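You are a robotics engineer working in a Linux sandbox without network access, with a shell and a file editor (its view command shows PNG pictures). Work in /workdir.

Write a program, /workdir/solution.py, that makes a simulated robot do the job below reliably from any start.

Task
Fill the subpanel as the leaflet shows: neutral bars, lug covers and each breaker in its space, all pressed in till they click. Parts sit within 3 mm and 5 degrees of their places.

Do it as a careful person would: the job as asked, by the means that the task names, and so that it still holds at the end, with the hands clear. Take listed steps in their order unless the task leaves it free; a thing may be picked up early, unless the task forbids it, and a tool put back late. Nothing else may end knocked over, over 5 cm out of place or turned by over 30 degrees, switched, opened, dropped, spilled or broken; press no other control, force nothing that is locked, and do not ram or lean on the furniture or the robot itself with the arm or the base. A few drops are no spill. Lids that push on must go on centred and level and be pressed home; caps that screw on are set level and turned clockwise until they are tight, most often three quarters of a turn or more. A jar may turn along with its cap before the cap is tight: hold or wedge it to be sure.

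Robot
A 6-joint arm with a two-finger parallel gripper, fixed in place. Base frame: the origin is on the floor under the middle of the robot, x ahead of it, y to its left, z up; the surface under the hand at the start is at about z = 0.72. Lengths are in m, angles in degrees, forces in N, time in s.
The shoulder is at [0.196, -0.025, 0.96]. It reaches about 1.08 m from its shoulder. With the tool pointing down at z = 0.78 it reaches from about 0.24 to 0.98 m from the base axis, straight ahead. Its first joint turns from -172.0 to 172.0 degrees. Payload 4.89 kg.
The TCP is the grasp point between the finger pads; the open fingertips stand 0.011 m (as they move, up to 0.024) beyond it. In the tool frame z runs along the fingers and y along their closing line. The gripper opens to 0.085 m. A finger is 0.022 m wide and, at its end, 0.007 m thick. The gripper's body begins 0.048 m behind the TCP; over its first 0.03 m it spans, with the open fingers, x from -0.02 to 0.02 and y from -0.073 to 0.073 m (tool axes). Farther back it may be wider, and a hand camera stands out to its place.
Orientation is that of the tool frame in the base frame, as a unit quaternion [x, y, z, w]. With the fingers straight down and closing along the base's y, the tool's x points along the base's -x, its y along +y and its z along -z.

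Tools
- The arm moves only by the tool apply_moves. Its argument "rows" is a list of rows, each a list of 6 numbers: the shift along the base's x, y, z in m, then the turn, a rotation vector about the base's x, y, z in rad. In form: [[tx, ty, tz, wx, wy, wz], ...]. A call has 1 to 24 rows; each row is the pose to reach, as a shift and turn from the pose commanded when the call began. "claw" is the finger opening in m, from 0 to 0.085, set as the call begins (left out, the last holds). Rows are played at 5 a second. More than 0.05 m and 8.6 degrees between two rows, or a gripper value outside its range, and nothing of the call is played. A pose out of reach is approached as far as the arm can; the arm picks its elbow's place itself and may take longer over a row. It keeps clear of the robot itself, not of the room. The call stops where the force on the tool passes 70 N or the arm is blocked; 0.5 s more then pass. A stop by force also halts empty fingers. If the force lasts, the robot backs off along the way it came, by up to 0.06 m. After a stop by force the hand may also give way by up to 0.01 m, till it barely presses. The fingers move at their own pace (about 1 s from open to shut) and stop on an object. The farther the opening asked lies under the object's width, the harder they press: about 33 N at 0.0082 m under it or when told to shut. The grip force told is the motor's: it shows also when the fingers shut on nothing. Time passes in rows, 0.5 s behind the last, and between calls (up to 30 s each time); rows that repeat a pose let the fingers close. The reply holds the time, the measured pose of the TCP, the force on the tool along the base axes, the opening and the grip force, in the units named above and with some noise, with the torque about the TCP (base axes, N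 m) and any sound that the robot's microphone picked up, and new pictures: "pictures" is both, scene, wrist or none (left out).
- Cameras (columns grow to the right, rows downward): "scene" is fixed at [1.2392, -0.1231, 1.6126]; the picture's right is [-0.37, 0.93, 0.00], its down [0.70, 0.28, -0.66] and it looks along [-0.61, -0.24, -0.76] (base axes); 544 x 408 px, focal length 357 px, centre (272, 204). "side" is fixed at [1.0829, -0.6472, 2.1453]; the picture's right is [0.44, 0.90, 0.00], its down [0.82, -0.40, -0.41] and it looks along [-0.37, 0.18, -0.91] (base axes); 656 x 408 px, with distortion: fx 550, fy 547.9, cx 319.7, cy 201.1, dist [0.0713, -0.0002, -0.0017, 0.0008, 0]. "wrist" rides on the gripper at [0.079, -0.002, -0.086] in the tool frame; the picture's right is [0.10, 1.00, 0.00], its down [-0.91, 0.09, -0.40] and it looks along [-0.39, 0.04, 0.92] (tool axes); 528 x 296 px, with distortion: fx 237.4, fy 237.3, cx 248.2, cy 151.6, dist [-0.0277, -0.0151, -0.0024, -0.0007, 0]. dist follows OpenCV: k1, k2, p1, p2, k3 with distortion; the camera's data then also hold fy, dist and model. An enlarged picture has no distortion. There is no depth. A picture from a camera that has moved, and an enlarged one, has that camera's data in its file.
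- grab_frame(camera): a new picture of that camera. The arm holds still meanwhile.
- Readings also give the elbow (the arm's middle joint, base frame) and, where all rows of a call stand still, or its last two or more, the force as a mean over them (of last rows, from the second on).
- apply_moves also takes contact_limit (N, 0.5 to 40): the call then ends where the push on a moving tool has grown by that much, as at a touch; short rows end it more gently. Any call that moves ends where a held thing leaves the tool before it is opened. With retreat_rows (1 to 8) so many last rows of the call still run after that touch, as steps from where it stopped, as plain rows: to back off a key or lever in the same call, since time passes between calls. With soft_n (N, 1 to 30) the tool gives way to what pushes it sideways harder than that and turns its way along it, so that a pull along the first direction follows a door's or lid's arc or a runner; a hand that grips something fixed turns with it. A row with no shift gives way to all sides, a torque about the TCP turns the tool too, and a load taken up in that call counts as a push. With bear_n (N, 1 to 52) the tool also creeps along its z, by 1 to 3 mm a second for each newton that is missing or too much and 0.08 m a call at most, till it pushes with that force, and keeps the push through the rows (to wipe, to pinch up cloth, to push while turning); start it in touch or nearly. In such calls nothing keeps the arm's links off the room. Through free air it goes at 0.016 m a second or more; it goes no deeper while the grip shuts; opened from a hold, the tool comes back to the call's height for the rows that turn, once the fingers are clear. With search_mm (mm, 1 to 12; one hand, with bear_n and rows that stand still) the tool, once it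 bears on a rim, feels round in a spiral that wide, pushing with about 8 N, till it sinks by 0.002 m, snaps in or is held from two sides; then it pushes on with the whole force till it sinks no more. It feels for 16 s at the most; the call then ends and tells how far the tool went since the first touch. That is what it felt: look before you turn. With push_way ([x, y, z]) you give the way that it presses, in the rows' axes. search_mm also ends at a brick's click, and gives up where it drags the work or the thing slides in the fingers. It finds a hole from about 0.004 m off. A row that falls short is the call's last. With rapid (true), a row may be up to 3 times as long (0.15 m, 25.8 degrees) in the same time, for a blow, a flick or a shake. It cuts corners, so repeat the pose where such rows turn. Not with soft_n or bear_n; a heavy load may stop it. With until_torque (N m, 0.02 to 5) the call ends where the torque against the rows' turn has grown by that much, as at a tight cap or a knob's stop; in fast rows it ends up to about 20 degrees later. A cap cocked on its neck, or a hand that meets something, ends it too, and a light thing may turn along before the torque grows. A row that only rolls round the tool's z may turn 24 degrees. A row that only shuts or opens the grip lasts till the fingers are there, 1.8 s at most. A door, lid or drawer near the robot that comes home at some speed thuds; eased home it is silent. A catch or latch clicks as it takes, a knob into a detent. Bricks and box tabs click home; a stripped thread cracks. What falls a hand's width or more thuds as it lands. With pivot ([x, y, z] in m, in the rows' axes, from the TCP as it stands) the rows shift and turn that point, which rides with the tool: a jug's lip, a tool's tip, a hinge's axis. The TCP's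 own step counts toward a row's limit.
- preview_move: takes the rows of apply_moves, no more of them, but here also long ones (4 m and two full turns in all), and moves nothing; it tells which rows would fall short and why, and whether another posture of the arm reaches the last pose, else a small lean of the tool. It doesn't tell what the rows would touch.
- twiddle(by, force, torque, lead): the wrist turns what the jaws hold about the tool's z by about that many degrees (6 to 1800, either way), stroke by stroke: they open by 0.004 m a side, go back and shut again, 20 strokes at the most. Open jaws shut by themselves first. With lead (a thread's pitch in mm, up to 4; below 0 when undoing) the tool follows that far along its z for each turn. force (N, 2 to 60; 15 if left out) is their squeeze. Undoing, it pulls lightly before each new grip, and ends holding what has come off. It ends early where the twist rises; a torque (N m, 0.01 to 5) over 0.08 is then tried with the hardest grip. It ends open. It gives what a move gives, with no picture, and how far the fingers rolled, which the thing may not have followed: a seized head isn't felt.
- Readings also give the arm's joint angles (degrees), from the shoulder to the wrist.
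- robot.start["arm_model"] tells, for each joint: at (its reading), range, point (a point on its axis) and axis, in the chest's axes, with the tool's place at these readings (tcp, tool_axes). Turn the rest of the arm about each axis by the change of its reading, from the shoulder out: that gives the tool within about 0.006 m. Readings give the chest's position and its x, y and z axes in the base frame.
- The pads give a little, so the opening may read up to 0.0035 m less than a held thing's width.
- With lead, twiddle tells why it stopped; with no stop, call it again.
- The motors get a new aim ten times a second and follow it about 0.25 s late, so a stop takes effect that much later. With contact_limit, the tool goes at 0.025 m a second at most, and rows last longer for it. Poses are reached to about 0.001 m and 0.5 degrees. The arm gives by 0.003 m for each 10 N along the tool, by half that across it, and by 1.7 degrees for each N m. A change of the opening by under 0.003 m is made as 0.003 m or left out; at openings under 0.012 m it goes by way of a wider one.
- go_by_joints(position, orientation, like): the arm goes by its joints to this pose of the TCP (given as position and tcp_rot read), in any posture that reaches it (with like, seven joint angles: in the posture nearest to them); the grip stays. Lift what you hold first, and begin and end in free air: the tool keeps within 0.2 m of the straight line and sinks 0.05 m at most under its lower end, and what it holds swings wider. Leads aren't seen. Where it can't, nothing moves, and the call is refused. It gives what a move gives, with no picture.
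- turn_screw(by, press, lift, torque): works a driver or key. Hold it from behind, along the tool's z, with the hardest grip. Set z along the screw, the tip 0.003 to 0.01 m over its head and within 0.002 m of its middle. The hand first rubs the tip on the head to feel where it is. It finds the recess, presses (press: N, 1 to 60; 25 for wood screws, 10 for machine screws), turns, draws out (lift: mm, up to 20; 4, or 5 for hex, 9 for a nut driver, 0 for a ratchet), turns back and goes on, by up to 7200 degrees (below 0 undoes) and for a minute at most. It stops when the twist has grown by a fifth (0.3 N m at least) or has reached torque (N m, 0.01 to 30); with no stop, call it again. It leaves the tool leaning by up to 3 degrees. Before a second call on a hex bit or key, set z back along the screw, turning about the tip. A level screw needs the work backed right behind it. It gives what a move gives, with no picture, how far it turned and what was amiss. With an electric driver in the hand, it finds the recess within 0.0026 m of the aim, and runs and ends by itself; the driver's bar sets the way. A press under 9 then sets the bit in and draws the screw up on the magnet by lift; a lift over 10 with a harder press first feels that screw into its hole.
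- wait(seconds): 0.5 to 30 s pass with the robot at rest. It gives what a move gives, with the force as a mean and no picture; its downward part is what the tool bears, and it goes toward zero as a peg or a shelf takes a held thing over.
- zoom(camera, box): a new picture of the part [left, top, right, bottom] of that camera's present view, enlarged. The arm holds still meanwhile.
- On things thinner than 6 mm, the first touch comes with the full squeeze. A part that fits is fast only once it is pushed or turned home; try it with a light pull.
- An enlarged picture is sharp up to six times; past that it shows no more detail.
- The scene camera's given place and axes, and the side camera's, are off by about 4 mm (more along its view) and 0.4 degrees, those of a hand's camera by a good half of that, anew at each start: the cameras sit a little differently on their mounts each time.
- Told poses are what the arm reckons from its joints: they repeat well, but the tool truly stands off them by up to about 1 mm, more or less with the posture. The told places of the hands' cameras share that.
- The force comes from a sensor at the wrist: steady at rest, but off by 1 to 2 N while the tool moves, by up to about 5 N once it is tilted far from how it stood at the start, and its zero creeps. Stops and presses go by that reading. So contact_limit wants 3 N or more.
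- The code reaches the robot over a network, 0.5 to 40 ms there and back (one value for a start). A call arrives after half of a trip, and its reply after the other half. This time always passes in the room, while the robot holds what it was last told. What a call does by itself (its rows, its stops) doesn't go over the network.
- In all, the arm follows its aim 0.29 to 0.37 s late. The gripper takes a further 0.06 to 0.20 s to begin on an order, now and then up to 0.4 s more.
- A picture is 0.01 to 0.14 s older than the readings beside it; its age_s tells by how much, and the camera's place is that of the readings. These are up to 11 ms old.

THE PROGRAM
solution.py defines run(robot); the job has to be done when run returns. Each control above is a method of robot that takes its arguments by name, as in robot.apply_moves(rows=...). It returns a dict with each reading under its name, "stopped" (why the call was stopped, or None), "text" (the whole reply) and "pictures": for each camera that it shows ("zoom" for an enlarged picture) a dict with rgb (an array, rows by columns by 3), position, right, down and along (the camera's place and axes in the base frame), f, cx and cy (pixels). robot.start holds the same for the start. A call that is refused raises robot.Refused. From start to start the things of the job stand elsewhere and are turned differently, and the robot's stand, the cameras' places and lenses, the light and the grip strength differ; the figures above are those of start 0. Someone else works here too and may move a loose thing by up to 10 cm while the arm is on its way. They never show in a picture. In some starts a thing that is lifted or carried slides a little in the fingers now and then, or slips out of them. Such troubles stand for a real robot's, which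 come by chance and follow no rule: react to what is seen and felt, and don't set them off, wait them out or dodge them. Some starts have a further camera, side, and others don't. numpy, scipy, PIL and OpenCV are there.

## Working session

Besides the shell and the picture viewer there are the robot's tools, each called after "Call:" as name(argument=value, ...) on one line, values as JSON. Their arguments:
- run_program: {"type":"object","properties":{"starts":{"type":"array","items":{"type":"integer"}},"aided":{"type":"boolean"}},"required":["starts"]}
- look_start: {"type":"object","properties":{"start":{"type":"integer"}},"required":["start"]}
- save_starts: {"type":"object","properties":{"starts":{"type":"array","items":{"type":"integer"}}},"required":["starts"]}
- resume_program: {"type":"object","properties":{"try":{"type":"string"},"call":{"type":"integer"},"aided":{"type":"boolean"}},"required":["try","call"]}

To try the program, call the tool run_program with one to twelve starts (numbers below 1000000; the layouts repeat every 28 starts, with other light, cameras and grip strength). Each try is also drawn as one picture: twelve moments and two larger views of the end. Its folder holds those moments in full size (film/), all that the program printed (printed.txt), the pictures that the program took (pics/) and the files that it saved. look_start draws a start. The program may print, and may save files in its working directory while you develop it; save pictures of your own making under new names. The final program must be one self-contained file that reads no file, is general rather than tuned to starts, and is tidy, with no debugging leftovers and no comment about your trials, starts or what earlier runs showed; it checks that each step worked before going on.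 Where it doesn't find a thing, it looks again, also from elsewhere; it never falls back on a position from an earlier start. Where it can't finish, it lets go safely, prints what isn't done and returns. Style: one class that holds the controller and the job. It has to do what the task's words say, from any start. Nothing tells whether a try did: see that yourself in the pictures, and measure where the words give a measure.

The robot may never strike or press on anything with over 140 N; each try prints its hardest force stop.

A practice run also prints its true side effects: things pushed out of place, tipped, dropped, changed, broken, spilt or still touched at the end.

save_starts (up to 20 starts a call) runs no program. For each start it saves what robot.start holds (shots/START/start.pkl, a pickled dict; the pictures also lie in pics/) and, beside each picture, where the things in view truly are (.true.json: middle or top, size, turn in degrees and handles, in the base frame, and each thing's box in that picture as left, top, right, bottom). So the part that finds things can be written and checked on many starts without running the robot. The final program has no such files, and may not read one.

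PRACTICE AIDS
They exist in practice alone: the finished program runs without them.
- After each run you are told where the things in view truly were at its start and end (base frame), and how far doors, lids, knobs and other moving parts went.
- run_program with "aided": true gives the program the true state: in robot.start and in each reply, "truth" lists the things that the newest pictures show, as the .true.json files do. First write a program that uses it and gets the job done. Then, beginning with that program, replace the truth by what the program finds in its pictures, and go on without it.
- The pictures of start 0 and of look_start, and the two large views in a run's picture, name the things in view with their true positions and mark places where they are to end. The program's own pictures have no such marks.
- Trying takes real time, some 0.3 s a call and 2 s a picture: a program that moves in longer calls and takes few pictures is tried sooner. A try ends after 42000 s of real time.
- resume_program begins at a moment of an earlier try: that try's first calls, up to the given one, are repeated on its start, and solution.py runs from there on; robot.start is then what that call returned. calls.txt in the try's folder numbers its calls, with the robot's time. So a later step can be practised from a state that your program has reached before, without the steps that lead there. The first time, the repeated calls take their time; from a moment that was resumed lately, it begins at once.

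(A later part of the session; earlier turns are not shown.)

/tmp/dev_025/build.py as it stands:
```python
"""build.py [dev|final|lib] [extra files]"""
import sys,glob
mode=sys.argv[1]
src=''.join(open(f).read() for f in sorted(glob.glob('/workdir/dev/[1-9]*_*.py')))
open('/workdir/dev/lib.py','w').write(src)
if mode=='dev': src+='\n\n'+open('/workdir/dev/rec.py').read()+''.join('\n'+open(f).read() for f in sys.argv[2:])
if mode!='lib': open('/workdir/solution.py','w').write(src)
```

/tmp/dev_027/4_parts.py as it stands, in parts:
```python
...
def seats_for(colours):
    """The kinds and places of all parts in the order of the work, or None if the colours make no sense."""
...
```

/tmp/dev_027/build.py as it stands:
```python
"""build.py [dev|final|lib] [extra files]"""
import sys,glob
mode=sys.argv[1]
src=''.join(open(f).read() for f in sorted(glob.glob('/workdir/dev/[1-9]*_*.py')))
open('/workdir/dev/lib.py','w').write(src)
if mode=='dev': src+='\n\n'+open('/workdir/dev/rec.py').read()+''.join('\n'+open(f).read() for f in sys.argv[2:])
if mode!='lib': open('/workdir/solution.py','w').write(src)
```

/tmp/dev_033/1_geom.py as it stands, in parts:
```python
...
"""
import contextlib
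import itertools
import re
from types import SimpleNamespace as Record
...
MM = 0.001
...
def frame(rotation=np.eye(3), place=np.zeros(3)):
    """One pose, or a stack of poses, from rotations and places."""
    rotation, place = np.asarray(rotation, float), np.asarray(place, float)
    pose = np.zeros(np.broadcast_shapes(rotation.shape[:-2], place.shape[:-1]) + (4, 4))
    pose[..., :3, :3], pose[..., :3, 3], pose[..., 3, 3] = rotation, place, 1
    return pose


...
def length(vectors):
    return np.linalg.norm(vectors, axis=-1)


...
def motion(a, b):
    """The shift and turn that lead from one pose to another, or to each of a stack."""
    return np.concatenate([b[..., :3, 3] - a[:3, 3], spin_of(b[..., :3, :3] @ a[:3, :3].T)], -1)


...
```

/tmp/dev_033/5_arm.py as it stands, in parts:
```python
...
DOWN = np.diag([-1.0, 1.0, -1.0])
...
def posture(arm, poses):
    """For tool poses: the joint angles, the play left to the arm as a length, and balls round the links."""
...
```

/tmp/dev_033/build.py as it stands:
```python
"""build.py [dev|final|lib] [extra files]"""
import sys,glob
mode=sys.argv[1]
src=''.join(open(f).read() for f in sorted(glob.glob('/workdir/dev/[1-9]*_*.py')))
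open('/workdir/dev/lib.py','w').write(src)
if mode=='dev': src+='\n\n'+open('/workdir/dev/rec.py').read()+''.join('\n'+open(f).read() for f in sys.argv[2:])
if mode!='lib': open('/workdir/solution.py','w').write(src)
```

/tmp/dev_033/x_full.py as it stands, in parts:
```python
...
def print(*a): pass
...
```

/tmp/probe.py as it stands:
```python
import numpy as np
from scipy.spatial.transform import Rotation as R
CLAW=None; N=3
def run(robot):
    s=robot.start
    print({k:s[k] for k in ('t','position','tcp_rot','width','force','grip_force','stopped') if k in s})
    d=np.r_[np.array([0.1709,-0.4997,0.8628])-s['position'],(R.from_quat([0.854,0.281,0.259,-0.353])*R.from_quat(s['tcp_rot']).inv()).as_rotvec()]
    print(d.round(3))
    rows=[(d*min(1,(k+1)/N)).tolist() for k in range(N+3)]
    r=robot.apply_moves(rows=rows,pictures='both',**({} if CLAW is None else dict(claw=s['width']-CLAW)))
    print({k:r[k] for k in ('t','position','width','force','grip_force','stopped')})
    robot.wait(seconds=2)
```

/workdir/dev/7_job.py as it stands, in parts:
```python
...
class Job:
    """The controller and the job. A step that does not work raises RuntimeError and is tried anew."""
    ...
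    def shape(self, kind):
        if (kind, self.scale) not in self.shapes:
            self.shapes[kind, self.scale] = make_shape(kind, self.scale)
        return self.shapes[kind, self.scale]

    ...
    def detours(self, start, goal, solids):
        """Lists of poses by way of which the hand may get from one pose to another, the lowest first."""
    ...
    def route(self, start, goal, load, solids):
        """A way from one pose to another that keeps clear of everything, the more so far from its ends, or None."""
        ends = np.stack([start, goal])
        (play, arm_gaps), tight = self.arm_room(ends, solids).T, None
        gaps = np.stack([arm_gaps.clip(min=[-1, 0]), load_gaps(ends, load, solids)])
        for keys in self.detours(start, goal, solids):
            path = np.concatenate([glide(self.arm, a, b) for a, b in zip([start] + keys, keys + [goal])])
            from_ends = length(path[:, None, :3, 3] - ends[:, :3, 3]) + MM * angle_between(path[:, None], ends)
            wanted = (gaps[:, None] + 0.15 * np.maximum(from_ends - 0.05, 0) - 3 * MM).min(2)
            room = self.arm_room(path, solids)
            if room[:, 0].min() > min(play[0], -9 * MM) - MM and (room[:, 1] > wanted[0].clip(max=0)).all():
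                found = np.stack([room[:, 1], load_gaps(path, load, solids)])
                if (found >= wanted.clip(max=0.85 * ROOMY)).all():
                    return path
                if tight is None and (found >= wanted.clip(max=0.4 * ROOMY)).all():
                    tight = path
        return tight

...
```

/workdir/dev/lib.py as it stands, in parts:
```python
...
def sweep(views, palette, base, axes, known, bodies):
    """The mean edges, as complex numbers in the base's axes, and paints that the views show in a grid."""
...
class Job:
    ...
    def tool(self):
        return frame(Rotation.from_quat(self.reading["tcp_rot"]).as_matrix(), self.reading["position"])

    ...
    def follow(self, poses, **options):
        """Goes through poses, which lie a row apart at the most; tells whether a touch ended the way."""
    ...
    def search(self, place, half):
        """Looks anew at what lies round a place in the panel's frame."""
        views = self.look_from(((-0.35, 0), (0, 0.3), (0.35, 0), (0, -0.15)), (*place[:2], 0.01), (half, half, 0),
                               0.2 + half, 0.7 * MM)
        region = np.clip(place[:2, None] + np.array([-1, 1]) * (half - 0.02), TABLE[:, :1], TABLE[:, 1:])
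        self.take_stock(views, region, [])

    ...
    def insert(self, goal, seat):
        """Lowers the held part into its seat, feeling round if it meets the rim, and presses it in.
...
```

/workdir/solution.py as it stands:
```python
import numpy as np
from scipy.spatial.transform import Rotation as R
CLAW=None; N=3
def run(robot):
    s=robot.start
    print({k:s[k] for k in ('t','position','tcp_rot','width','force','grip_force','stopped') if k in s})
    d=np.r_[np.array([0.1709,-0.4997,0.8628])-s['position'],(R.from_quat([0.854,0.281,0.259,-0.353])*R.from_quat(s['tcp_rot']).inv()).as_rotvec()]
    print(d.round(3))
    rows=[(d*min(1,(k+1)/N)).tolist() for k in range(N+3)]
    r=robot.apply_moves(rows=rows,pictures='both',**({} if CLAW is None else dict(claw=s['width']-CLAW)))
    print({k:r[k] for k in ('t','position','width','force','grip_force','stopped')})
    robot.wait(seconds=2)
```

View /workdir/runs/037_start1068/film.png

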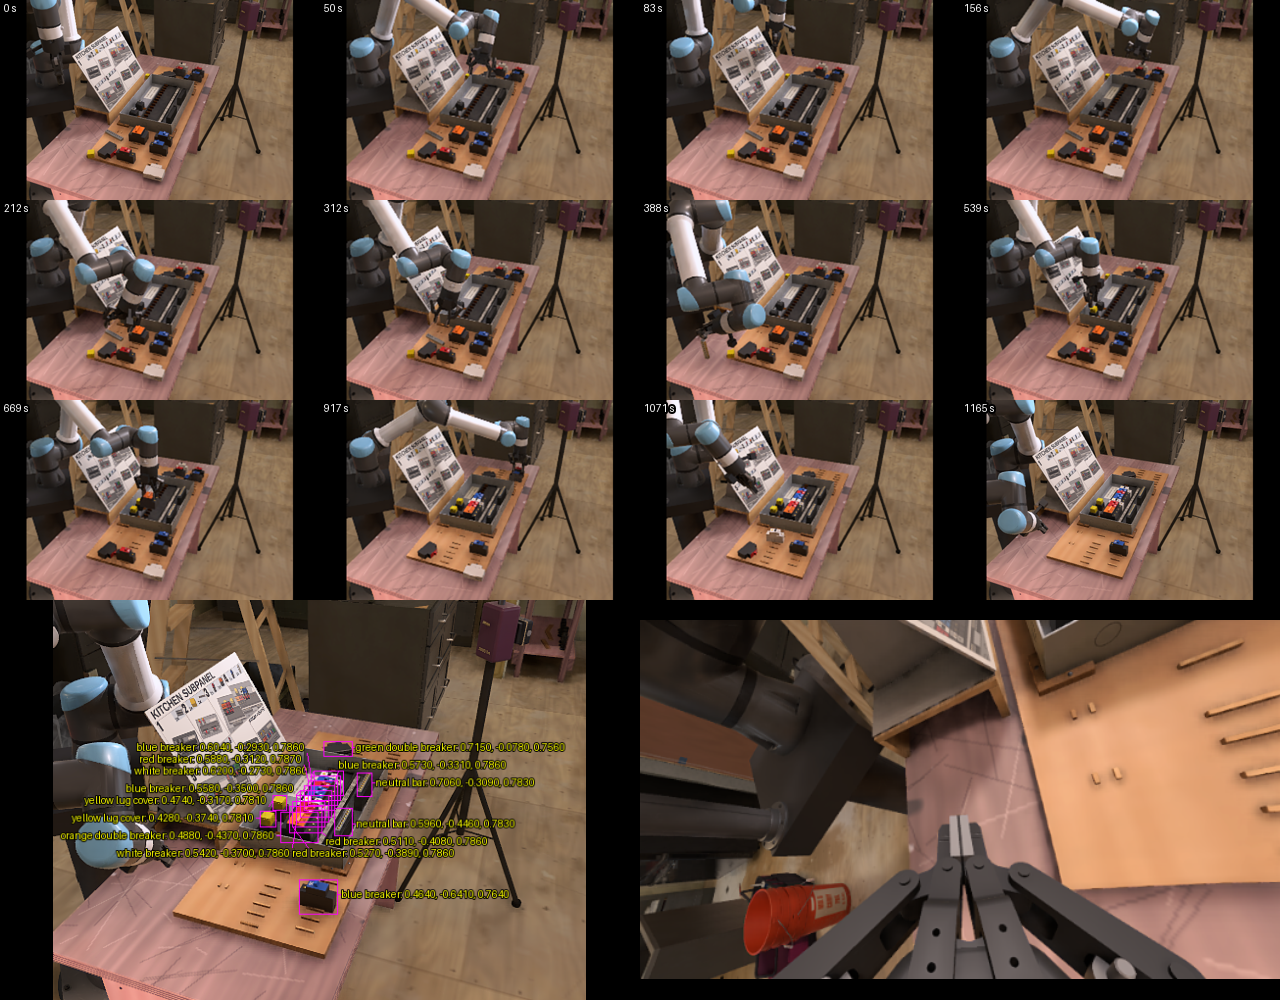

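```bash
cd /workdir && sed 's/^CLAW=None/CLAW=0.008/' /tmp/probe.py > solution.py
```

```text
(no output)
```

Call:
resume_program(try="035_start1068", call=600)

```text
start 1068: the program ran to its end; ended at 1166 s after 2 calls; force stops 0; side effects: sp breaker3 is still touched; picture: runs/038_start1068/film.png
truly, at the start (base frame, m): neutral bar middle [0.309, -0.478, 0.737], turned 125.0 degrees; neutral bar middle [0.687, -0.025, 0.74], turned -167.0 degrees; yellow lug cover middle [0.197, -0.567, 0.742], turned -11.0 degrees; yellow lug cover middle [0.612, 0.009, 0.73], turned -130.0 degrees; orange double breaker middle [0.408, -0.536, 0.764], turned -129.0 degrees; red breaker middle [0.327, -0.637, 0.764], turned 51.0 degrees; red breaker middle [0.271, -0.578, 0.743], turned 178.0 degrees; white breaker middle [0.416, -0.739, 0.743], turned -129.0 degrees; blue breaker middle [0.464, -0.641, 0.764], turned -129.0 degrees; blue breaker middle [0.501, -0.595, 0.764], turned 51.0 degrees; red breaker middle [0.798, -0.051, 0.764], turned -129.0 degrees; blue breaker middle [0.799, -0.165, 0.764], turned 133.0 degrees; white breaker middle [0.835, -0.006, 0.764], turned -129.0 degrees; red breaker middle [0.904, -0.093, 0.764], turned -129.0 degrees; blue breaker middle [0.868, -0.139, 0.764], turned -129.0 degrees; green double breaker middle [0.715, -0.078, 0.756], turned -39.0 degrees
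truly, at the end (base frame, m): neutral bar middle [0.596, -0.446, 0.783], turned -129.0 degrees; neutral bar middle [0.706, -0.309, 0.783], turned -129.0 degrees; yellow lug cover middle [0.428, -0.374, 0.781], turned -39.0 degrees; yellow lug cover middle [0.474, -0.317, 0.781], turned -129.0 degrees; orange double breaker middle [0.488, -0.437, 0.786], turned 51.0 degrees; red breaker middle [0.511, -0.408, 0.786], turned 51.0 degrees; red breaker middle [0.177, -0.49, 0.86], turned -125.0 degrees; white breaker middle [0.62, -0.273, 0.786], turned 51.0 degrees; blue breaker middle [0.464, -0.641, 0.764], turned -129.0 degrees; blue breaker middle [0.558, -0.35, 0.786], turned 51.0 degrees; red breaker middle [0.527, -0.389, 0.786], turned 51.0 degrees; blue breaker middle [0.573, -0.331, 0.786], turned 51.0 degrees; white breaker middle [0.542, -0.37, 0.786], turned 51.0 degrees; red breaker middle [0.588, -0.312, 0.787], turned 51.0 degrees; blue breaker middle [0.604, -0.293, 0.786], turned 51.0 degrees; green double breaker middle [0.715, -0.078, 0.756], turned -41.0 degrees
{'t': 1161.2, 'position': [0.1881, -0.5133, 0.8635], 'tcp_rot': [0.897, 0.174, 0.148, -0.377], 'width': 0.0741, 'force': [1.5, 0.0, -1.0], 'grip_force': 72.8, 'stopped': None}
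[-0.017  0.014 -0.001 -0.004 -0.302  0.117]
{'t': 1163.1, 'position': [0.1707, -0.4994, 0.8619], 'width': 0.0741, 'force': [2.2, -0.4, -0.6], 'grip_force': 73.7, 'stopped': None}
```

```bash
cd /workdir && sed 's/^CLAW=None/CLAW=-0.0105/' /tmp/probe.py > solution.py
```

```text
(no output)
```

Call:
resume_program(try="035_start1068", call=600)

```text
start 1068: the program ran to its end; ended at 1166 s after 2 calls; force stops 0; side effects: none; picture: runs/039_start1068/film.png
truly, at the start (base frame, m): neutral bar middle [0.309, -0.478, 0.737], turned 125.0 degrees; neutral bar middle [0.687, -0.025, 0.74], turned -167.0 degrees; yellow lug cover middle [0.197, -0.567, 0.742], turned -11.0 degrees; yellow lug cover middle [0.612, 0.009, 0.73], turned -130.0 degrees; orange double breaker middle [0.408, -0.536, 0.764], turned -129.0 degrees; red breaker middle [0.327, -0.637, 0.764], turned 51.0 degrees; red breaker middle [0.271, -0.578, 0.743], turned 178.0 degrees; white breaker middle [0.416, -0.739, 0.743], turned -129.0 degrees; blue breaker middle [0.464, -0.641, 0.764], turned -129.0 degrees; blue breaker middle [0.501, -0.595, 0.764], turned 51.0 degrees; red breaker middle [0.798, -0.051, 0.764], turned -129.0 degrees; blue breaker middle [0.799, -0.165, 0.764], turned 133.0 degrees; white breaker middle [0.835, -0.006, 0.764], turned -129.0 degrees; red breaker middle [0.904, -0.093, 0.764], turned -129.0 degrees; blue breaker middle [0.868, -0.139, 0.764], turned -129.0 degrees; green double breaker middle [0.715, -0.078, 0.756], turned -39.0 degrees
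truly, at the end (base frame, m): neutral bar middle [0.596, -0.446, 0.783], turned -129.0 degrees; neutral bar middle [0.706, -0.309, 0.783], turned -129.0 degrees; yellow lug cover middle [0.428, -0.374, 0.781], turned -39.0 degrees; yellow lug cover middle [0.474, -0.317, 0.781], turned -129.0 degrees; orange double breaker middle [0.488, -0.437, 0.786], turned 51.0 degrees; red breaker middle [0.511, -0.408, 0.786], turned 51.0 degrees; red breaker middle [0.255, -0.512, 0.746], turned -177.0 degrees; white breaker middle [0.62, -0.273, 0.786], turned 51.0 degrees; blue breaker middle [0.464, -0.641, 0.764], turned -129.0 degrees; blue breaker middle [0.558, -0.35, 0.786], turned 51.0 degrees; red breaker middle [0.527, -0.389, 0.786], turned 51.0 degrees; blue breaker middle [0.573, -0.331, 0.786], turned 51.0 degrees; white breaker middle [0.542, -0.37, 0.786], turned 51.0 degrees; red breaker middle [0.588, -0.312, 0.787], turned 51.0 degrees; blue breaker middle [0.604, -0.293, 0.786], turned 51.0 degrees; green double breaker middle [0.715, -0.078, 0.756], turned -45.0 degrees
{'t': 1161.2, 'position': [0.1881, -0.5133, 0.8635], 'tcp_rot': [0.897, 0.174, 0.148, -0.377], 'width': 0.0741, 'force': [1.5, 0.0, -1.0], 'grip_force': 72.8, 'stopped': None}
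[-0.017  0.014 -0.001 -0.004 -0.302  0.117]
{'t': 1163.1, 'position': [0.17, -0.4994, 0.8624], 'width': 0.0851, 'force': [2.4, -0.7, 0.6], 'grip_force': 0.1, 'stopped': None}
```

```bash
cd /workdir && cp /tmp/solution_035.py solution.py && cat dev/5_arm.py | sed -n 1,155p; cat tools/t_plan.py | head -60
```

```text
# ---------------------------------------------------------------- arm, hand and room

DOWN = np.diag([-1.0, 1.0, -1.0])
OPEN, AJAR = 85 * MM, 6 * MM
TABLE = np.array([[-600, 600], [-208, 368]]) * MM
BOARD = board_design()
POST = np.array([-0.18, -0.1])  # on the robot's stand, from the first joint's axis
LEAFLET = frame(turn(X, 60), [0, 175.5 * MM, 65 * MM])  # roughly, in the panel's frame
SHEET = make_shape("leaflet", 1)
LEAFLET_STAND = np.array([[[-216, 216], [166, 350], [-15, 66]], [[-213, 213], [260, 340], [60, 200]]]) * MM


def make_arm(start):
    """The lengths of the arm's links, from the model that the robot tells."""
    model = start["arm_model"]
    point, axis = np.array(model["point"]), np.array(model["axis"])

    def span(a, b):
        return length(np.cross(point[b] - point[a], axis[a]))

    return Record(origin=start["chest position"] + point[0], upper=span(1, 3), fore=span(3, 4),
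                  aside=(point[5] - point[0]) @ axis[1], wrist=abs((point[6] - point[5]) @ axis[5]),
                  hand=(model["tcp"] - point[5]) @ axis[6])


def posture(arm, poses):
    """For tool poses: the joint angles, the play left to the arm as a length, and balls round the links."""
    hub = poses[:, :3, 3] - arm.hand * poses[:, :3, 2] - arm.origin
    radius = np.maximum(length(hub[:, :2]), 2 * arm.aside)
    pan = np.arctan2(hub[:, 1], hub[:, 0]) - np.arcsin(arm.aside / radius)
    plane = turn(Z, np.degrees(pan))
    out, left = plane[:, :, 0], plane[:, :, 1]
    local = np.swapaxes(plane, 1, 2) @ poses[:, :3, :3] @ DOWN
    pitch, lean = np.arctan2(local[:, 0, 2], local[:, 2, 2]), np.arcsin(np.clip(local[:, 1, 2], -1, 1))
    roll = np.arctan2(-local[:, 1, 0], local[:, 1, 1])
    neck = np.cos(pitch)[:, None] * out - np.sin(pitch)[:, None] * Z
    wrist = hub - arm.wrist * neck - arm.aside * left
    bend = np.arccos(np.clip((length(wrist) ** 2 - arm.upper ** 2 - arm.fore ** 2) / (2 * arm.upper * arm.fore), -1, 1))
    lift = (np.arctan2(np.sum(wrist * out, 1), wrist[:, 2])
            - np.arctan2(arm.fore * np.sin(bend), arm.upper + arm.fore * np.cos(bend)))
    elbow = arm.upper * (np.sin(lift)[:, None] * out + np.cos(lift)[:, None] * Z)
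    angles = np.degrees(np.column_stack([pan, lift, bend, lift + bend - pitch, lean + np.pi / 2, roll]))
    play = 5 * MM * np.minimum(angles - [-120, -30, 12, 19, 27, -172], [160, 85, 146, 179, 144, 172] - angles).min(1)
    forearm = unit(wrist - elbow)
    balls = [(share * elbow + 0.138 * left, 0.047) for share in np.linspace(0.45, 0.9, 10)]
    balls += [(share * elbow + aside * left, 0.08) for share, aside in ((0.923, 0.161), (0.973, 0.125), (1.02, 0.089))]
    balls += [(elbow + ahead * forearm + aside * left, 0.058)
              for ahead, aside in ((0, 0.032), (0.027, 0), (0.055, -0.033))]
    balls += [(elbow + share * (wrist - elbow), 0.046 if share < 0.85 else 0.055) for share in np.linspace(0.2, 1, 9)]
    balls += [(wrist + aside * left, 0.048) for aside in (-0.02, 0.045, 0.09, arm.aside)]
    balls += [(hub - back * neck, 0.048) for back in (0.05, 0.12)]
    balls += [(hub + ahead * poses[:, :3, 2], 0.046) for ahead in (-0.02, 0.02, 0.06)]
    centres, radii = np.stack([ball for ball, _ in balls], 1), np.array([radius for _, radius in balls])
    play = np.minimum(play, length(np.linspace(elbow, wrist, 9)[..., :2] - POST).min(0) - 0.159)
    return angles, play, centres + arm.origin, radii


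def fingertip(opening):
    """How far the fingertips stand beyond the TCP at an opening."""
    return (np.sqrt(57.15 ** 2 - (opening / MM / 2 - 5.5) ** 2) - 32.95) * MM


def hand_boxes(camera, opening, closing=None):
    """Boxes round the hand in the tool frame, the two pads first, as it goes from one opening to another."""
    closing = opening if closing is None else closing
    inner, face = closing / MM / 2, opening / MM / 2
    tip, drawn = fingertip(closing) / MM, fingertip(opening) / MM
    fingers = [((-11, 11), (inner, face + 7.3), (drawn - 37.5, tip)),
               ((-8, 8), (inner + 4, face + 14), (drawn - 20, tip - 8)),
               ((-9, 9), (inner + 4, face + 20), (drawn - 36, tip - 19)),
               ((-19.5, 19.5), (inner - 2, face + 31), (-48, tip - 37))]
    boxes = [(x, sorted(side * np.array(y)), z) for x, y, z in fingers for side in (-1, 1)]
    x, y, z = camera / MM
    boxes += [((-14, 14), (-58, 58), (-50, -34)), ((-20, 20), (-73, 73), (-100, -48)),
              ((-32, 32), (-32, 32), (-160, -72)), ((-54, 42), (-20, 20), (-160, -80)),
              ((-20, 20), (-47, 47), (-160, -90)), ((30, x), (-12, 12), (z - 32, z - 4)),
              ((x - 16, x + 26), (y - 17, y + 17), (z - 32, z + 6))]
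    return np.array(boxes) * MM


def make_solids(bodies):
    """The boxes of bodies, given as pairs of a pose and boxes, in one table for the collision tests."""
    return Record(centres=np.vstack([apply(pose, boxes.mean(2)) for pose, boxes in bodies]),
                  halves=np.vstack([np.diff(boxes)[..., 0] / 2 for _, boxes in bodies]),
                  axes=np.vstack([np.tile(pose[:3, :3], (len(boxes), 1, 1)) for pose, boxes in bodies]))


def offsets_in(solids, points):
    """Where points lie in each solid's own axes, from its middle."""
    axes = np.hstack(solids.axes)
    origin = np.einsum("ki,kij->kj", solids.centres, solids.axes)
    return (points @ axes).reshape(points.shape[:-1] + origin.shape) - origin


def nearby(solids, points, reach):
    """Those solids that come within reach of the points' bounding box."""
    extent = np.einsum("kij,kj->ki", abs(solids.axes), solids.halves) + reach
    points = points.reshape(-1, 3)
    keep = ((solids.centres + extent > points.min(0)) & (solids.centres - extent < points.max(0))).all(1)
    keep[0] = True
    return Record(centres=solids.centres[keep], halves=solids.halves[keep], axes=solids.axes[keep])


def ball_gaps(centres, radii, solids):
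    """For each set of balls, its least gap to the solids."""
    if len(centres) > 200:
        return np.concatenate([ball_gaps(centres[i:i + 200], radii, solids) for i in range(0, len(centres), 200)])
    if not len(centres):
        return np.zeros(0)
    solids = nearby(solids, centres, radii.max() + 0.04)
    beyond = np.maximum(abs(offsets_in(solids, centres)) - solids.halves, 0)
    return (length(beyond).min(2) - radii).min(1)


def box_gaps(poses, boxes, solids, enough=0.03):
    """For each pose, the least gap between the boxes that it carries and the solids."""
    if len(poses) > 200:
        return np.concatenate([box_gaps(poses[i:i + 200], boxes, solids, enough) for i in range(0, len(poses), 200)])
    gaps = np.full(len(poses), float(enough))
    if not len(poses):
        return gaps
    halves, centres = np.diff(boxes)[..., 0] / 2, apply(poses, boxes.mean(2))
    solids = nearby(solids, centres, length(halves).max() + enough)
    offsets = offsets_in(solids, centres)
    close = length(np.maximum(abs(offsets) - solids.halves, 0)) - length(halves)[:, None] < enough
    n, m, k = np.nonzero(close)
    own = np.swapaxes(poses[n, :3, :3], 1, 2) @ solids.axes[k]
    axes = np.concatenate([np.broadcast_to(np.eye(3), own.shape), own] + [np.cross(own, e) for e in np.eye(3)], 1)
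    sizes = length(axes)
    clear = (abs(axes @ offsets[n, m, k, :, None]) - abs(axes) @ solids.halves[k, :, None]
             - abs(axes @ np.swapaxes(own, 1, 2)) @ halves[m, :, None])[..., 0]
    np.minimum.at(gaps, n, np.where(sizes > 0.01, clear / np.maximum(sizes, 0.01), -1).max(1))
    return gaps


def load_gaps(poses, load, solids):
    return np.min([box_gaps(poses @ pose, boxes, solids) for pose, boxes in load], 0)


def between(a, b, stride):
    """Poses on the straight way from a, which is left out, to b."""
    step = motion(a, b)
    count = 1 + int(max(length(step[:3]) / stride, angle_between(a, b) / 4))
    return nudged(a, np.outer(np.arange(1, count + 1) / count, step), a[:3, 3])


def glide(arm, a, b):
    """Poses on the straight way from a, which is left out, to b, with the wrist's joints turning evenly."""
    pan, lift, bend, nod, lean, roll = posture(arm, np.stack([a, b]))[0].T
    ends = np.column_stack([pan, lift + bend - nod, 90 - lean, -roll])
    count = 1 + int(max(length(motion(a, b)[:3]) / 0.02, abs(ends[1] - ends[0]).sum() / 4))
    about_z, about_y, about_x, rolled = map(turn, (Z, Y, X, Z), np.linspace(*ends, count + 1)[1:].T)
    return frame(about_z @ about_y @ about_x @ rolled @ DOWN, np.linspace(a[:3, 3], b[:3, 3], count + 1)[1:])
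import sys; sys.path.insert(0,'/workdir/tools')
from dv import *
def setup(s):
    if s in SURVEYS:
        S=state(f'011_start{s}'); S['panel']=shift(S['scale']*MM*Z)@S['panel']; j=job(S); j.leaflet=j.panel@LEAFLET
        found=pickle.load(open(f'/workdir/runs/011_start{s}/found.pkl','rb'))
    else:
        S=state(f'013_start{s}'); j=job(S); found=[(p.shape.kind,p.pose) for p in j.parts]
    j.shapes={}
    seats=seats_for([dict(o='orange',r='red',w='white',b='blue',g='green')[c] for c in 'oorrwbbrbwrbgg'])
    j.seats=[Record(shape=j.shape(k),pose=j.panel@shift(np.array(p)*j.scale*MM),filled=False,clicked=False) for k,p in seats]
    j.grips={k:make_grips(j.shape(k),j.bracket[:3,3]) for k in dict(seats)}
    j.parts=[Record(shape=j.shape(k),pose=P) for k,P in found]
    j.parts=[p for p in j.parts if j.place_of(p)[2]<.045]
    return j
lean=lambda T:np.degrees(np.arccos(np.clip(-T[2,2],-1,1)))
```

```bash
cd /workdir && sed -n 1,45p dev/rec.py | cut -c1-220; ls runs/025_start71 | head -20; cat tools/mock.py | head -50 | cut -c1-200
```

```text
# ======== dev recorder ========
import pickle as _pk, time as _time, traceback as _tb
np.set_printoptions(precision=2,suppress=True,linewidth=200)
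_LOG=open('log.txt','w',buffering=1); _T0=_time.time(); _V=open('views.pkl','wb'); _N=[0,0]
_print=print
def note(*a): _print(f'[{_time.time()-_T0:.0f}s c{_N[0]} v{_N[1]}]',*a,file=_LOG)
class Rec:
    def __init__(s,r): s.r=r; s.start=r.start; s.Refused=r.Refused; s.spent=0; s.truth=None
    def __getattr__(s,n):
        def f(**k):
            t=_time.time(); _N[0]+=1
            r=getattr(s.r,n)(**k); s.spent+=_time.time()-t
            if r.get('truth') is not None: s.truth=r['truth']
            if n=='apply_moves':
                x=[l for l in r['text'].split('\n') if l.split(':')[0] not in('t','position','tcp_rot','force','mean force','moment','width','grip_force','joint angles','elbow','chest position','chest axes','stops so far
                x=[l[:110] for l in x if 'as was asked' not in l and l!='heard: snap']
                if x: note('   !',x,r['force'])
            return r
        return f
_zoom=Job.zoom
def _z(self,camera,box):
    v=_zoom(self,camera,box); v.index=_N[1]; _N[1]+=1
    _pk.dump(dict(png=cv2.imencode('.png',v.rgb.astype(np.uint8))[1],told=v.pose@inverse(self.mounts[camera]),camera=camera,f=v.f,centre=v.centre,blinds=v.blinds,tool=self.tool,width=self.reading['width'],call=_N[0],tag=
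    return v
Job.zoom=_z
def dump_state(j,name='state.pkl'):
    _pk.dump(dict(start=j.robot.start,**{k:v for k,v in vars(j).items() if k not in('robot','cameras','grips') and not callable(v)}),open(name,'wb'))
_make_view=make_view
def make_view(picture,camera=None):
    v=_make_view(picture,camera); v.rgb=np.asarray(picture['rgb'],np.float32); return v
calls.txt
film
film.png
fits.pkl
log.txt
pics
printed.txt
snaps.pkl
solution.py
state.pkl
views.pkl
"""kinematic mock: runs fill_seats of the dev build with vision stubbed. mock.py starts.."""
import sys,os,pickle,time,re,importlib.util
sys.path.insert(0,'/workdir/tools')
from lg import brief,quiet
import t_plan,numpy as np
def one(s):
    os.makedirs(f'/tmp/mock{s}',exist_ok=True); os.chdir(f'/tmp/mock{s}')
    sp=importlib.util.spec_from_file_location('sol','/workdir/solution.py'); M=importlib.util.module_from_spec(sp); sp.loader.exec_module(M)
    j0=t_plan.setup(s)
    class R:
        start=j0.robot.start; Refused=KeyError
        def apply_moves(r,rows,claw=None,contact_limit=None,**k):
            rows=np.array(rows); d=np.diff(np.vstack([np.zeros(6),rows]),axis=0); Q=M.spin(np.vstack([np.zeros(3),rows[:,3:]]))
            assert len(rows)<=24 and M.length(d[:,:3]).max()<.05 and M.angle_between(Q[1:],Q[:-1]).max()<8.6,(len(rows),d)
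            T=j.aim; T=M.frame(M.spin(rows[-1,3:])@T[:3,:3],T[:3,3]+rows[-1,:3]); w=j.reading['width']; txt=''
            if claw is not None: w=claw or (r.move.width if j.tag=='pick' else 0)
            if sys._getframe(4).f_code.co_name=='press': txt='heard: snap'; T=j.tool
            return dict(j.reading,position=T[:3,3],tcp_rot=M.Rotation.from_matrix(T[:3,:3]).as_quat(),width=w,text=txt,stopped='as much as was asked' if j.tag=='drag' and contact_limit else None)
    r=R(); j=M._J[0]=M.Job(M.Rec(r))
    for k,v in vars(j0).items():
        if k!='robot': setattr(j,k,v)
    T=j.panel@M.frame(M.DOWN,[.3,0,.2]); j.reading=dict(j.reading,position=T[:3,3],tcp_rot=M.Rotation.from_matrix(T[:3,:3]).as_quat())
    j.aim=j.tool; j.tag=''
    for p in j.parts: p.looked_twice=False
    dr=M.Job.drag
    def drag(j,p,t,o,w): dr(j,p,t,o,w); p.pose=M.shift(w)@p.pose; j.parts.append(p)
    M.Job.drag=drag; M.Job.missing=lambda j:[]
    pk=M.Job.pick
    def pick(j,m): r.move=m; return pk(j,m)
    sd=M.Job.set_down
    def set_down(j,g): p=j.held; sd(j,g); p.pose=g
    M.Job.pick=pick; M.Job.set_down=set_down; M.Job.pictures=lambda *a:[]; M.refine=lambda sh,p,*a:p
    M.refit=lambda sh,p,*a:M.Record(pose=p,support=1,sure=True,paint=1)
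    M.Job.search=M.Job.check_part=lambda *a:None; M.Job.search_everywhere=lambda j:M.note('NOMOVE')
    t=time.time(); j.fill_seats(); j.withdraw(); out=[]
    for l in open('log.txt'):
        if re.search('PICK|DOWN|SEAT|DRAG',l): out.append(brief(l))
        elif 'ERR' in l: out.append('<%s>'%re.sub("[',]",'',l.split('ERR ')[1].strip())[-70:])
        elif 'NOMOVE' in l or 'AWAY' in l: out.append(l.split()[-1])
    print(s,'%d/%d %.0fs c%d'%(sum(x.clicked for x in j.seats),len(j0.parts),time.time()-t,M._N[0]),quiet(' '.join(k+('x%d'%n if (n:=len(list(g)))>1 else '') for k,g in M.itertools.groupby(out)))[:700
if __name__=='__main__':
    for s in sys.argv[1:]: one(int(s))
```

```bash
cd /workdir && cat > /tmp/thr.py <<'E'
import re,glob,numpy as np
rows=[]
for f in sorted(glob.glob('/workdir/runs/0[23]*/log.txt')):
    L=open(f).read().split('\n'); pick=None
    for i,l in enumerate(L):
        if 'PICK' in l: pick=l
        if 'ERR' in l and 'left the tool' in l and pick:
            m=re.findall(r'\[\s*(-?[\d.]+)\s+(-?[\d.]+)\s+(-?[\d.]+)\s*\]',l)
            if not m: continue
            at=np.array(m[-1],float); kind=re.search(r'PICK (\w+)',pick)[1]
            nx=[np.array(re.search(r'\[\s*(-?[\d.]+)\s+(-?[\d.]+)\s+(-?[\d.]+)\s*\]',x).groups(),float) for x in L[i:] if 'PICK '+kind in x]
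            if not nx: continue
            d=min(np.hypot(*(n-at)[:2]) for n in nx)
            ph='turn' if 'set_down' in l and 'travel' in l else 'seat' if 'travel' in l else 'lift'
            rows.append((ph,kind[:2]+re.search(r' w ?(\d+)',pick)[1],int(d)))
for ph in('lift','seat','turn'): print(ph,sorted([r[1:] for r in rows if r[0]==ph],key=lambda r:r[1]))
E
python3 /tmp/thr.py | tr -d "'(),"
```

```text
lift [bl41 0 re71 1 bl44 1 ba11 1 re41 1 gr42 2 bl44 2 re44 2 re42 2 re42 3 bl44 3 re76 5 re44 5 ba17 8 co26 9 re25 14 wh44 16 ba18 17 ba12 23 re42 25 re41 28 re44 33 re24 34 bl73 35 re41 42 re75 54]
seat [or42 1 re42 6 re41 9 bl44 13 bl42 18 wh43 18 bl44 18 gr41 20 ba12 26 bl42 27 re44 30 ba12 32 bl44 34 wh44 34 wh44 35 re41 35 re42 35 wh44 46 bl42 53 or44 54 bl42 66 ba11 66 bl44 82 re44 95 wh41 96 or42 101 ba12 104 or44 104 re43 106 re42 113 re42 121 re42 127 ba11 411]
turn [re72 11 bl75 14 ba18 19 bl72 26 re72 32 ba11 33 wh23 45 ba18 68 wh70 71]
```

```bash
cd /workdir && cp -r dev /tmp/dev_035 && python3 - <<'E'
import sys; sys.path.insert(0,'tools')
from ed import edit
s=open('dev/5_arm.py').read()
i=s.index('def glide(arm, a, b):')
s=s[:i]+'''def sweep(a, b, axes, ends):
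    """Poses on the straight way from a, which is left out, to b, as the angles about the axes change evenly."""
    count = 1 + int(max(length(motion(a, b)[:3]) / 0.02, abs(ends[1] - ends[0]).sum() / 4))
    turns = map(turn, axes, np.linspace(*ends, count + 1)[1:].T)
    return frame(functools.reduce(np.matmul, turns) @ DOWN, np.linspace(a[:3, 3], b[:3, 3], count + 1)[1:])


def glide(arm, a, b):
    """A sweep in which the wrist's joints turn evenly."""
    pan, lift, bend, nod, lean, roll = posture(arm, np.stack([a, b]))[0].T
    return sweep(a, b, (Z, Y, X, Z), np.column_stack([pan, lift + bend - nod, 90 - lean, -roll]))


def level_glide(arm, a, b):
    """A sweep in which the jaws stay as level as at its ends, so that a part that slips falls straight down."""
    rotations = np.concatenate([a[None], glide(arm, a, b)])[:, :3, :3] @ DOWN
    angles = np.unwrap(Rotation.from_matrix(rotations).as_euler("ZXY"), axis=0)
    return sweep(a, b, (Z, X, Y), np.degrees(angles[[0, -1]]))
'''
open('dev/5_arm.py','w').write(s)
s=open('dev/1_geom.py').read().replace('import contextlib\n','import contextlib\nimport functools\n'); open('dev/1_geom.py','w').write(s)
s=open('dev/7_job.py').read()
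old='''        for keys in self.detours(start, goal, solids):
            path = np.concatenate([glide(self.arm, a, b) for a, b in zip([start] + keys, keys + [goal])])
'''
new='''        manners = (level_glide, glide) if len(load) > 1 else (glide,)
        for path in (np.concatenate([manner(self.arm, a, b) for a, b in zip([start] + keys, keys + [goal])])
                     for keys in self.detours(start, goal, solids) for manner in manners):
'''
assert old in s; open('dev/7_job.py','w').write(s.replace(old,new))
E
cat > dev/x_tilt.py <<'E'
_fo=Job.follow
def _fo2(self,poses,**k):
    if self.held and _tb.extract_stack()[-2].name=='travel':
        t=np.degrees(np.arcsin(abs(poses[:,2,1]))); A=posture(self.arm,poses)[0]
        with open('tilt.txt','a') as f: _print(self.held.shape.kind,int(self.held.width/MM),len(poses),int(max(t[0],t[-1])),int(t.max()),int((t>15).sum()),int((poses[:,2,3].max()-max(poses[0,2,3],poses[-1,2,3]))/MM),int(abs(np.diff(A,axis=0)).max(initial=0)),file=f)
    return _fo(self,poses,**k)
Job.follow=_fo2
E
grep -n "SURVEYS" tools/dv.py | head -2; ls -d runs/013_* | sed 's/.*start//' | tr '\n' ' '; grep -n "glide" dev/[0-9]*.py | cut -c1-110
```

```text
30:SURVEYS=(4,5,8,9,12,15,21,23,24,27)
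10 13 14 2 25 6 dev/5_arm.py:156:def glide(arm, a, b):
dev/5_arm.py:162:def level_glide(arm, a, b):
dev/5_arm.py:164:    rotations = np.concatenate([a[None], glide(arm, a, b)])[:, :3, :3] @ DOWN
dev/7_job.py:155:        manners = (level_glide, glide) if len(load) > 1 else (glide,)
```

```bash
cd /workdir && sed -i 's/def drag(j,p,t,o,w): dr(j,p,t,o,w); p.pose=M.shift(w)@p.pose; j.parts.append(p)/def drag(j,p,t,w): P=p.pose; dr(j,p,t,w); p.pose=M.shift(w)@P; j.parts.append(p)/; s#"/workdir/solution.py"#X#; s#spec_from_file_location(.sol.,./workdir/solution.py.)#spec_from_file_location("sol",os.environ.get("SOL","/workdir/solution.py"))#; s#/tmp/mock{s}#/tmp/mock{TAG}{s}#g; s#^def one(s):#TAG=os.environ.get("TAG","")\ndef one(s):#' tools/mock.py
python3 dev/build.py dev dev/x_full.py dev/x_tilt.py && cp solution.py /tmp/sol_new.py && sed 's/manners = (level_glide, glide) if/manners = (glide,) if/' solution.py > /tmp/sol_old.py; cp /tmp/solution_035.py solution.py
rm -rf /tmp/mockO* /tmp/mockN*; S="4 5 8 9 12 15 21 23 24 27 10 13 14 2 25 6"
export OMP_NUM_THREADS=1 OPENBLAS_NUM_THREADS=1
(SOL=/tmp/sol_old.py TAG=O timeout 560 python3 tools/mock.py $S > /tmp/mo.txt 2>&1 &) ; SOL=/tmp/sol_new.py TAG=N timeout 560 python3 tools/mock.py $S > /tmp/mn.txt 2>&1; paste <(cut -d' ' -f1-4 /tmp/mo.txt) <(cut -d' ' -f1-4 /tmp/mn.txt) | tail -20
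```

```text
Traceback (most recent call	Traceback (most recent call
  File "/workdir/tools/mock.py",	  File "/workdir/tools/mock.py",
   	   
   	   
  File "/workdir/tools/mock.py",	  File "/workdir/tools/mock.py",
   	   
  File "/workdir/tools/t_plan.py",	  File "/workdir/tools/t_plan.py",
   	   
   	   
NameError: name 'seats_for' is	NameError: name 'seats_for' is
```

```bash
cd /workdir && grep -n "def read_breakers" -A 26 dev/lib.py | tail -14; sed -n 1,30p tools/dv.py | grep -n "def job" -A 8 | cut -c1-200
```

```text
914-        tint = np.median(profile(np.add.outer(xs, np.arange(-6, 7, 2)).ravel()), 0) - grey
915-        matches = {kind: tint[2] if kind == "white" else tint[:2] @ unit(np.array(TINTS[kind][0][:2]))
916-                   for kind, poles in POLES.items() if poles == len(xs)}
917-        if max(matches.values(), default=0) < 0.1:
918-            return None
919-        breakers.append((max(matches, key=matches.get), (xs.mean(), 0, PAN_TOP)))
920-    return breakers
921-
922-
923-# ---------------------------------------------------------------- arm, hand and room
924-
925-DOWN = np.diag([-1.0, 1.0, -1.0])
926-OPEN, AJAR = 85 * MM, 6 * MM
927-TABLE = np.array([[-600, 600], [-208, 368]]) * MM
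```

```bash
cd /workdir && python3 - <<'E'
s=open('tools/t_plan.py').read()
s=s.replace("def setup(s):","""def seats_for(cs):
    out=[('bar',p) for p in HOLDERS]+[('cover',p) for p in LUGS]; k=0
    while k<14: n=POLES[cs[k]]; out.append((cs[k],((k+(n-1)/2-6.5)*PITCH,0,PAN_TOP))); k+=n
    return out
def setup(s):""").replace("filled=False,clicked=False","filled=False,clicked=False,tries=0")
open('tools/t_plan.py','w').write(s)
E
S="4 5 8 9 12 15 21 23 24 27 10 13 14 2 25 6"
export OMP_NUM_THREADS=1 OPENBLAS_NUM_THREADS=1
(SOL=/tmp/sol_old.py TAG=O timeout 560 python3 tools/mock.py $S > /tmp/mo.txt 2>&1 &) ; SOL=/tmp/sol_new.py TAG=N timeout 560 python3 tools/mock.py $S > /tmp/mn.txt 2>&1; paste <(cut -d' ' -f1-4 /tmp/mo.txt) <(cut -d' ' -f1-4 /tmp/mn.txt) | tail -20; tail -3 /tmp/mn.txt | cut -c1-300
```

```text
4 16/16 5s c309	4 16/16 5s c308
5 16/16 21s c343	5 16/16 21s c342
8 16/16 5s c330	8 16/16 6s c327
9 16/16 17s c372	9 16/16 17s c370
12 16/16 4s c338	12 16/16 6s c334
15 16/17 5s c319	15 16/17 6s c317
21 16/16 5s c316	21 16/16 6s c314
23 16/16 5s c331	23 16/16 6s c329
24 16/16 18s c343	24 16/16 18s c342
27 16/16 4s c303	27 16/16 4s c301
10 16/16 4s c312	10 16/16 4s c310
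13 0/0 0s c1	13 0/0 0s c1
14 0/0 0s c1	14 0/0 0s c1
2 15/16 90s c399	2 15/16 88s c395
25 16/16 17s c359	25 16/16 19s c355
6 16/16 5s c325	6 16/16 5s c322
2 15/16 88s c395 ba^4@-28,7L15w18>^0@47,25L75 ba^0@47,24L60w12>SL30 ba^1@29,10L15w18+12>^0@40,25L75 ba^0@41,26L30w12>^2@47,24L60 ba^2@47,24L15w12>SL15 co^2@-42,7L15w27>SL15 co^2@40,16L15w27>SL15... wh^2@-26,-11w44g17>S... bl^2@38,-11w44g18>S re^2@-32,-11L14w25>^2@-51,19L15 DRAGwh85@-45,-14 by [-8 70
25 16/16 19s c355 .. co^2@-42,8w26+12>Sg18 co^5@27,22L45w26>^1@47,25L45 co^1@46,24L45w26>^2@47,24L45 co^2@47,24L15w26>SL15.. re^0@39,12L30w74+11g14>^2@50,19L60. wh^2@-26,-10w43g13>S.. re^2@26,-10L15w24+12>^2@-46,24L15. bl^2@37,-10L30w24g15>^2@50,7L30 bl^2@50,7w43g19>S DRAGwh85@-42,-13 by [-45 54] sp
6 16/16 5s c322 .. co^2@-40,12L15w27+12>SL15 co^2@27,16L15w27>SL15...... re^0@41,13L47w75+10>^2@47,24L45. bl^2@-32,-11L14w25+12>^2@-47,24L15. wh^0@-45,-9L39w41>^1@-26,22L45 wh^1@-29,24L75w25>^2@-47,24L15. re^2@-26,-11L15w25>^2@-47,24L15. bl^0@-43,5w75+10>^0@-44,26 bl^0@-47,24L30w75+10>^2@-41,24L60..
```

```bash
cd /workdir && cat > /tmp/ts.py <<'E'
import glob,numpy as np
for T in 'ON':
    R=[l.split() for f in glob.glob(f'/tmp/mock{T}*/tilt.txt') for l in open(f)]
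    A=np.array([r[1:] for r in R],int); ex=A[:,3]-A[:,2]
    print(T,len(A),'carries; rows',A[:,1].sum(),'rows>15deg',A[:,4].sum(),'excess>10:',(ex>10).sum(),'>25:',(ex>25).sum(),'ends>15',(A[:,2]>15).sum(),'rows there',A[A[:,2]>15,4].sum(),'rise',A[:,5].mean().round(1),A[:,5].max(),'joint step',A[:,6].max())
    if T=='N': print([' '.join(r) for r,e in zip(R,ex) if e>10]); print([' '.join(r[:4]) for r,a in zip(R,A) if a[2]>15])
E
python3 /tmp/ts.py
```

```text
O 317 carries; rows 8946 rows>15deg 968 excess>10: 55 >25: 36 ends>15 3 rows there 36 rise 7.0 26 joint step 10
N 317 carries; rows 8337 rows>15deg 437 excess>10: 21 >25: 19 ends>15 3 rows there 31 rise 6.7 26 joint step 11
['bar 16 30 1 44 22 0 5', 'bar 17 27 2 40 18 0 5', 'white 72 27 0 43 18 13 6', 'bar 17 31 1 45 22 0 5', 'bar 11 49 1 27 17 0 8', 'bar 11 47 2 46 23 0 10', 'blue 74 30 17 50 20 10 6', 'bar 11 30 0 21 14 0 4', 'white 70 28 0 44 19 13 6', 'bar 17 31 1 45 22 0 5', 'bar 11 48 1 29 16 0 8', 'cover 26 87 0 29 31 20 7', 'bar 16 33 1 45 24 0 5', 'cover 25 34 0 37 20 15 7', 'blue 71 28 0 44 19 13 7', 'white 71 27 0 43 18 13 6', 'cover 26 30 0 32 18 10 3', 'red 73 36 0 46 23 26 5', 'bar 17 32 1 44 22 0 5', 'bar 17 36 1 42 25 0 4', 'white 72 29 0 24 15 16 3']
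['white 41 17 21', 'cover 25 26 22', 'blue 74 30 17']
```

```bash
cd /workdir && python3 dev/build.py lib && cat dev/lib.py > /tmp/probe2.py && cat >> /tmp/probe2.py <<'E'
MANNER=level_glide
def run(robot):
    import pickle
    j=Job.__new__(Job); j.robot,j.reading,j.seats=robot,robot.start,[]; j.aim=j.tool; j.arm=ARM
    a=j.tool; m=frame(Rotation.from_quat([0.897,0.174,0.148,-0.377]).as_matrix(),[0.1881,-0.5133,0.8635])
    pan,lift,bend,nod,lean,roll=posture(j.arm,np.stack([a,m]))[0].T; e=np.column_stack([pan,lift+bend-nod,90-lean,-roll])
    def at(s): return frame(functools.reduce(np.matmul,map(turn,(Z,Y,X,Z),e[0]+s*(e[1]-e[0])))@DOWN,a[:3,3]+s*(m[:3,3]-a[:3,3]))
    s=min(np.arange(1,1.8,.005),key=lambda s:abs(at(s)[2,1])); b=at(s); print(s,a[:3,3],b[:3,3],a[2,1],b[2,1])
    p=MANNER(j.arm,a,b); print(len(p),posture(j.arm,p)[1].min(),abs(p[:,2,1]).max())
    try: j.follow(np.concatenate([p[:-2][:1],p[:-2][1::2],p[-2:]]))
    except RuntimeError as x: print(x)
    print(j.reading['t'],j.tool[:3,3],'tilt',j.tool[2,1],'down',j.tool[2,2],j.reading['width'])
    robot.wait(seconds=2)
E
python3 - <<'E'
import sys; sys.path.insert(0,'/workdir/tools')
import t_plan
j=t_plan.setup(4); d={k:(v.tolist() if hasattr(v,'tolist') else v) for k,v in vars(j.arm).items()}
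open('/tmp/probe2.py','a').write('ARM=Record(**%r); ARM.origin=np.array(ARM.origin)\n'%d)
E
cp /tmp/probe2.py solution.py; tail -1 solution.py
```

```text
ARM=Record(**{'origin': [0.0602, 0.0002, 0.9601], 'upper': 0.42501225786924185, 'fore': 0.3920659978243108, 'aside': 0.1340112, 'wrist': 0.10006392999999995, 'hand': 0.24201751000000002}); ARM.origin=np.array(ARM.origin)
```

Call:
resume_program(try="035_start1068", call=599)

```text
start 1068: the program ran to its end; ended at 1163 s after 2 calls; force stops 0; side effects: none; picture: runs/040_start1068/film.png
truly, at the start (base frame, m): neutral bar middle [0.309, -0.478, 0.737], turned 125.0 degrees; neutral bar middle [0.687, -0.025, 0.74], turned -167.0 degrees; yellow lug cover middle [0.197, -0.567, 0.742], turned -11.0 degrees; yellow lug cover middle [0.612, 0.009, 0.73], turned -130.0 degrees; orange double breaker middle [0.408, -0.536, 0.764], turned -129.0 degrees; red breaker middle [0.327, -0.637, 0.764], turned 51.0 degrees; red breaker middle [0.271, -0.578, 0.743], turned 178.0 degrees; white breaker middle [0.416, -0.739, 0.743], turned -129.0 degrees; blue breaker middle [0.464, -0.641, 0.764], turned -129.0 degrees; blue breaker middle [0.501, -0.595, 0.764], turned 51.0 degrees; red breaker middle [0.798, -0.051, 0.764], turned -129.0 degrees; blue breaker middle [0.799, -0.165, 0.764], turned 133.0 degrees; white breaker middle [0.835, -0.006, 0.764], turned -129.0 degrees; red breaker middle [0.904, -0.093, 0.764], turned -129.0 degrees; blue breaker middle [0.868, -0.139, 0.764], turned -129.0 degrees; green double breaker middle [0.715, -0.078, 0.756], turned -39.0 degrees
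truly, at the end (base frame, m): neutral bar middle [0.596, -0.446, 0.783], turned -129.0 degrees; neutral bar middle [0.706, -0.309, 0.783], turned -129.0 degrees; yellow lug cover middle [0.429, -0.374, 0.781], turned -39.0 degrees; yellow lug cover middle [0.474, -0.317, 0.781], turned -129.0 degrees; orange double breaker middle [0.488, -0.437, 0.786], turned 51.0 degrees; red breaker middle [0.511, -0.408, 0.786], turned 51.0 degrees; red breaker middle [0.106, -0.422, 0.728], turned -159.0 degrees; white breaker middle [0.62, -0.273, 0.786], turned 51.0 degrees; blue breaker middle [0.465, -0.641, 0.764], turned -129.0 degrees; blue breaker middle [0.558, -0.35, 0.786], turned 51.0 degrees; red breaker middle [0.527, -0.389, 0.786], turned 51.0 degrees; blue breaker middle [0.573, -0.331, 0.786], turned 51.0 degrees; white breaker middle [0.542, -0.37, 0.786], turned 51.0 degrees; red breaker middle [0.588, -0.312, 0.787], turned 51.0 degrees; blue breaker middle [0.604, -0.293, 0.786], turned 51.0 degrees; green double breaker middle [0.715, -0.078, 0.756], turned -79.0 degrees
1.559999999999988 [ 0.2717 -0.5787  0.8345] [ 0.141284 -0.476676  0.87974 ] 0.0017962191387349002 -0.0008607254199213095
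51 -0.007264581675281601 0.0017441222472107667
stopped in row 22: the held thing left the tool; the commanded pose is now the measured one
1160.8 [ 0.1687 -0.4987  0.8698] tilt 0.00042991616634754926 down -0.758027184698984 0.058
```

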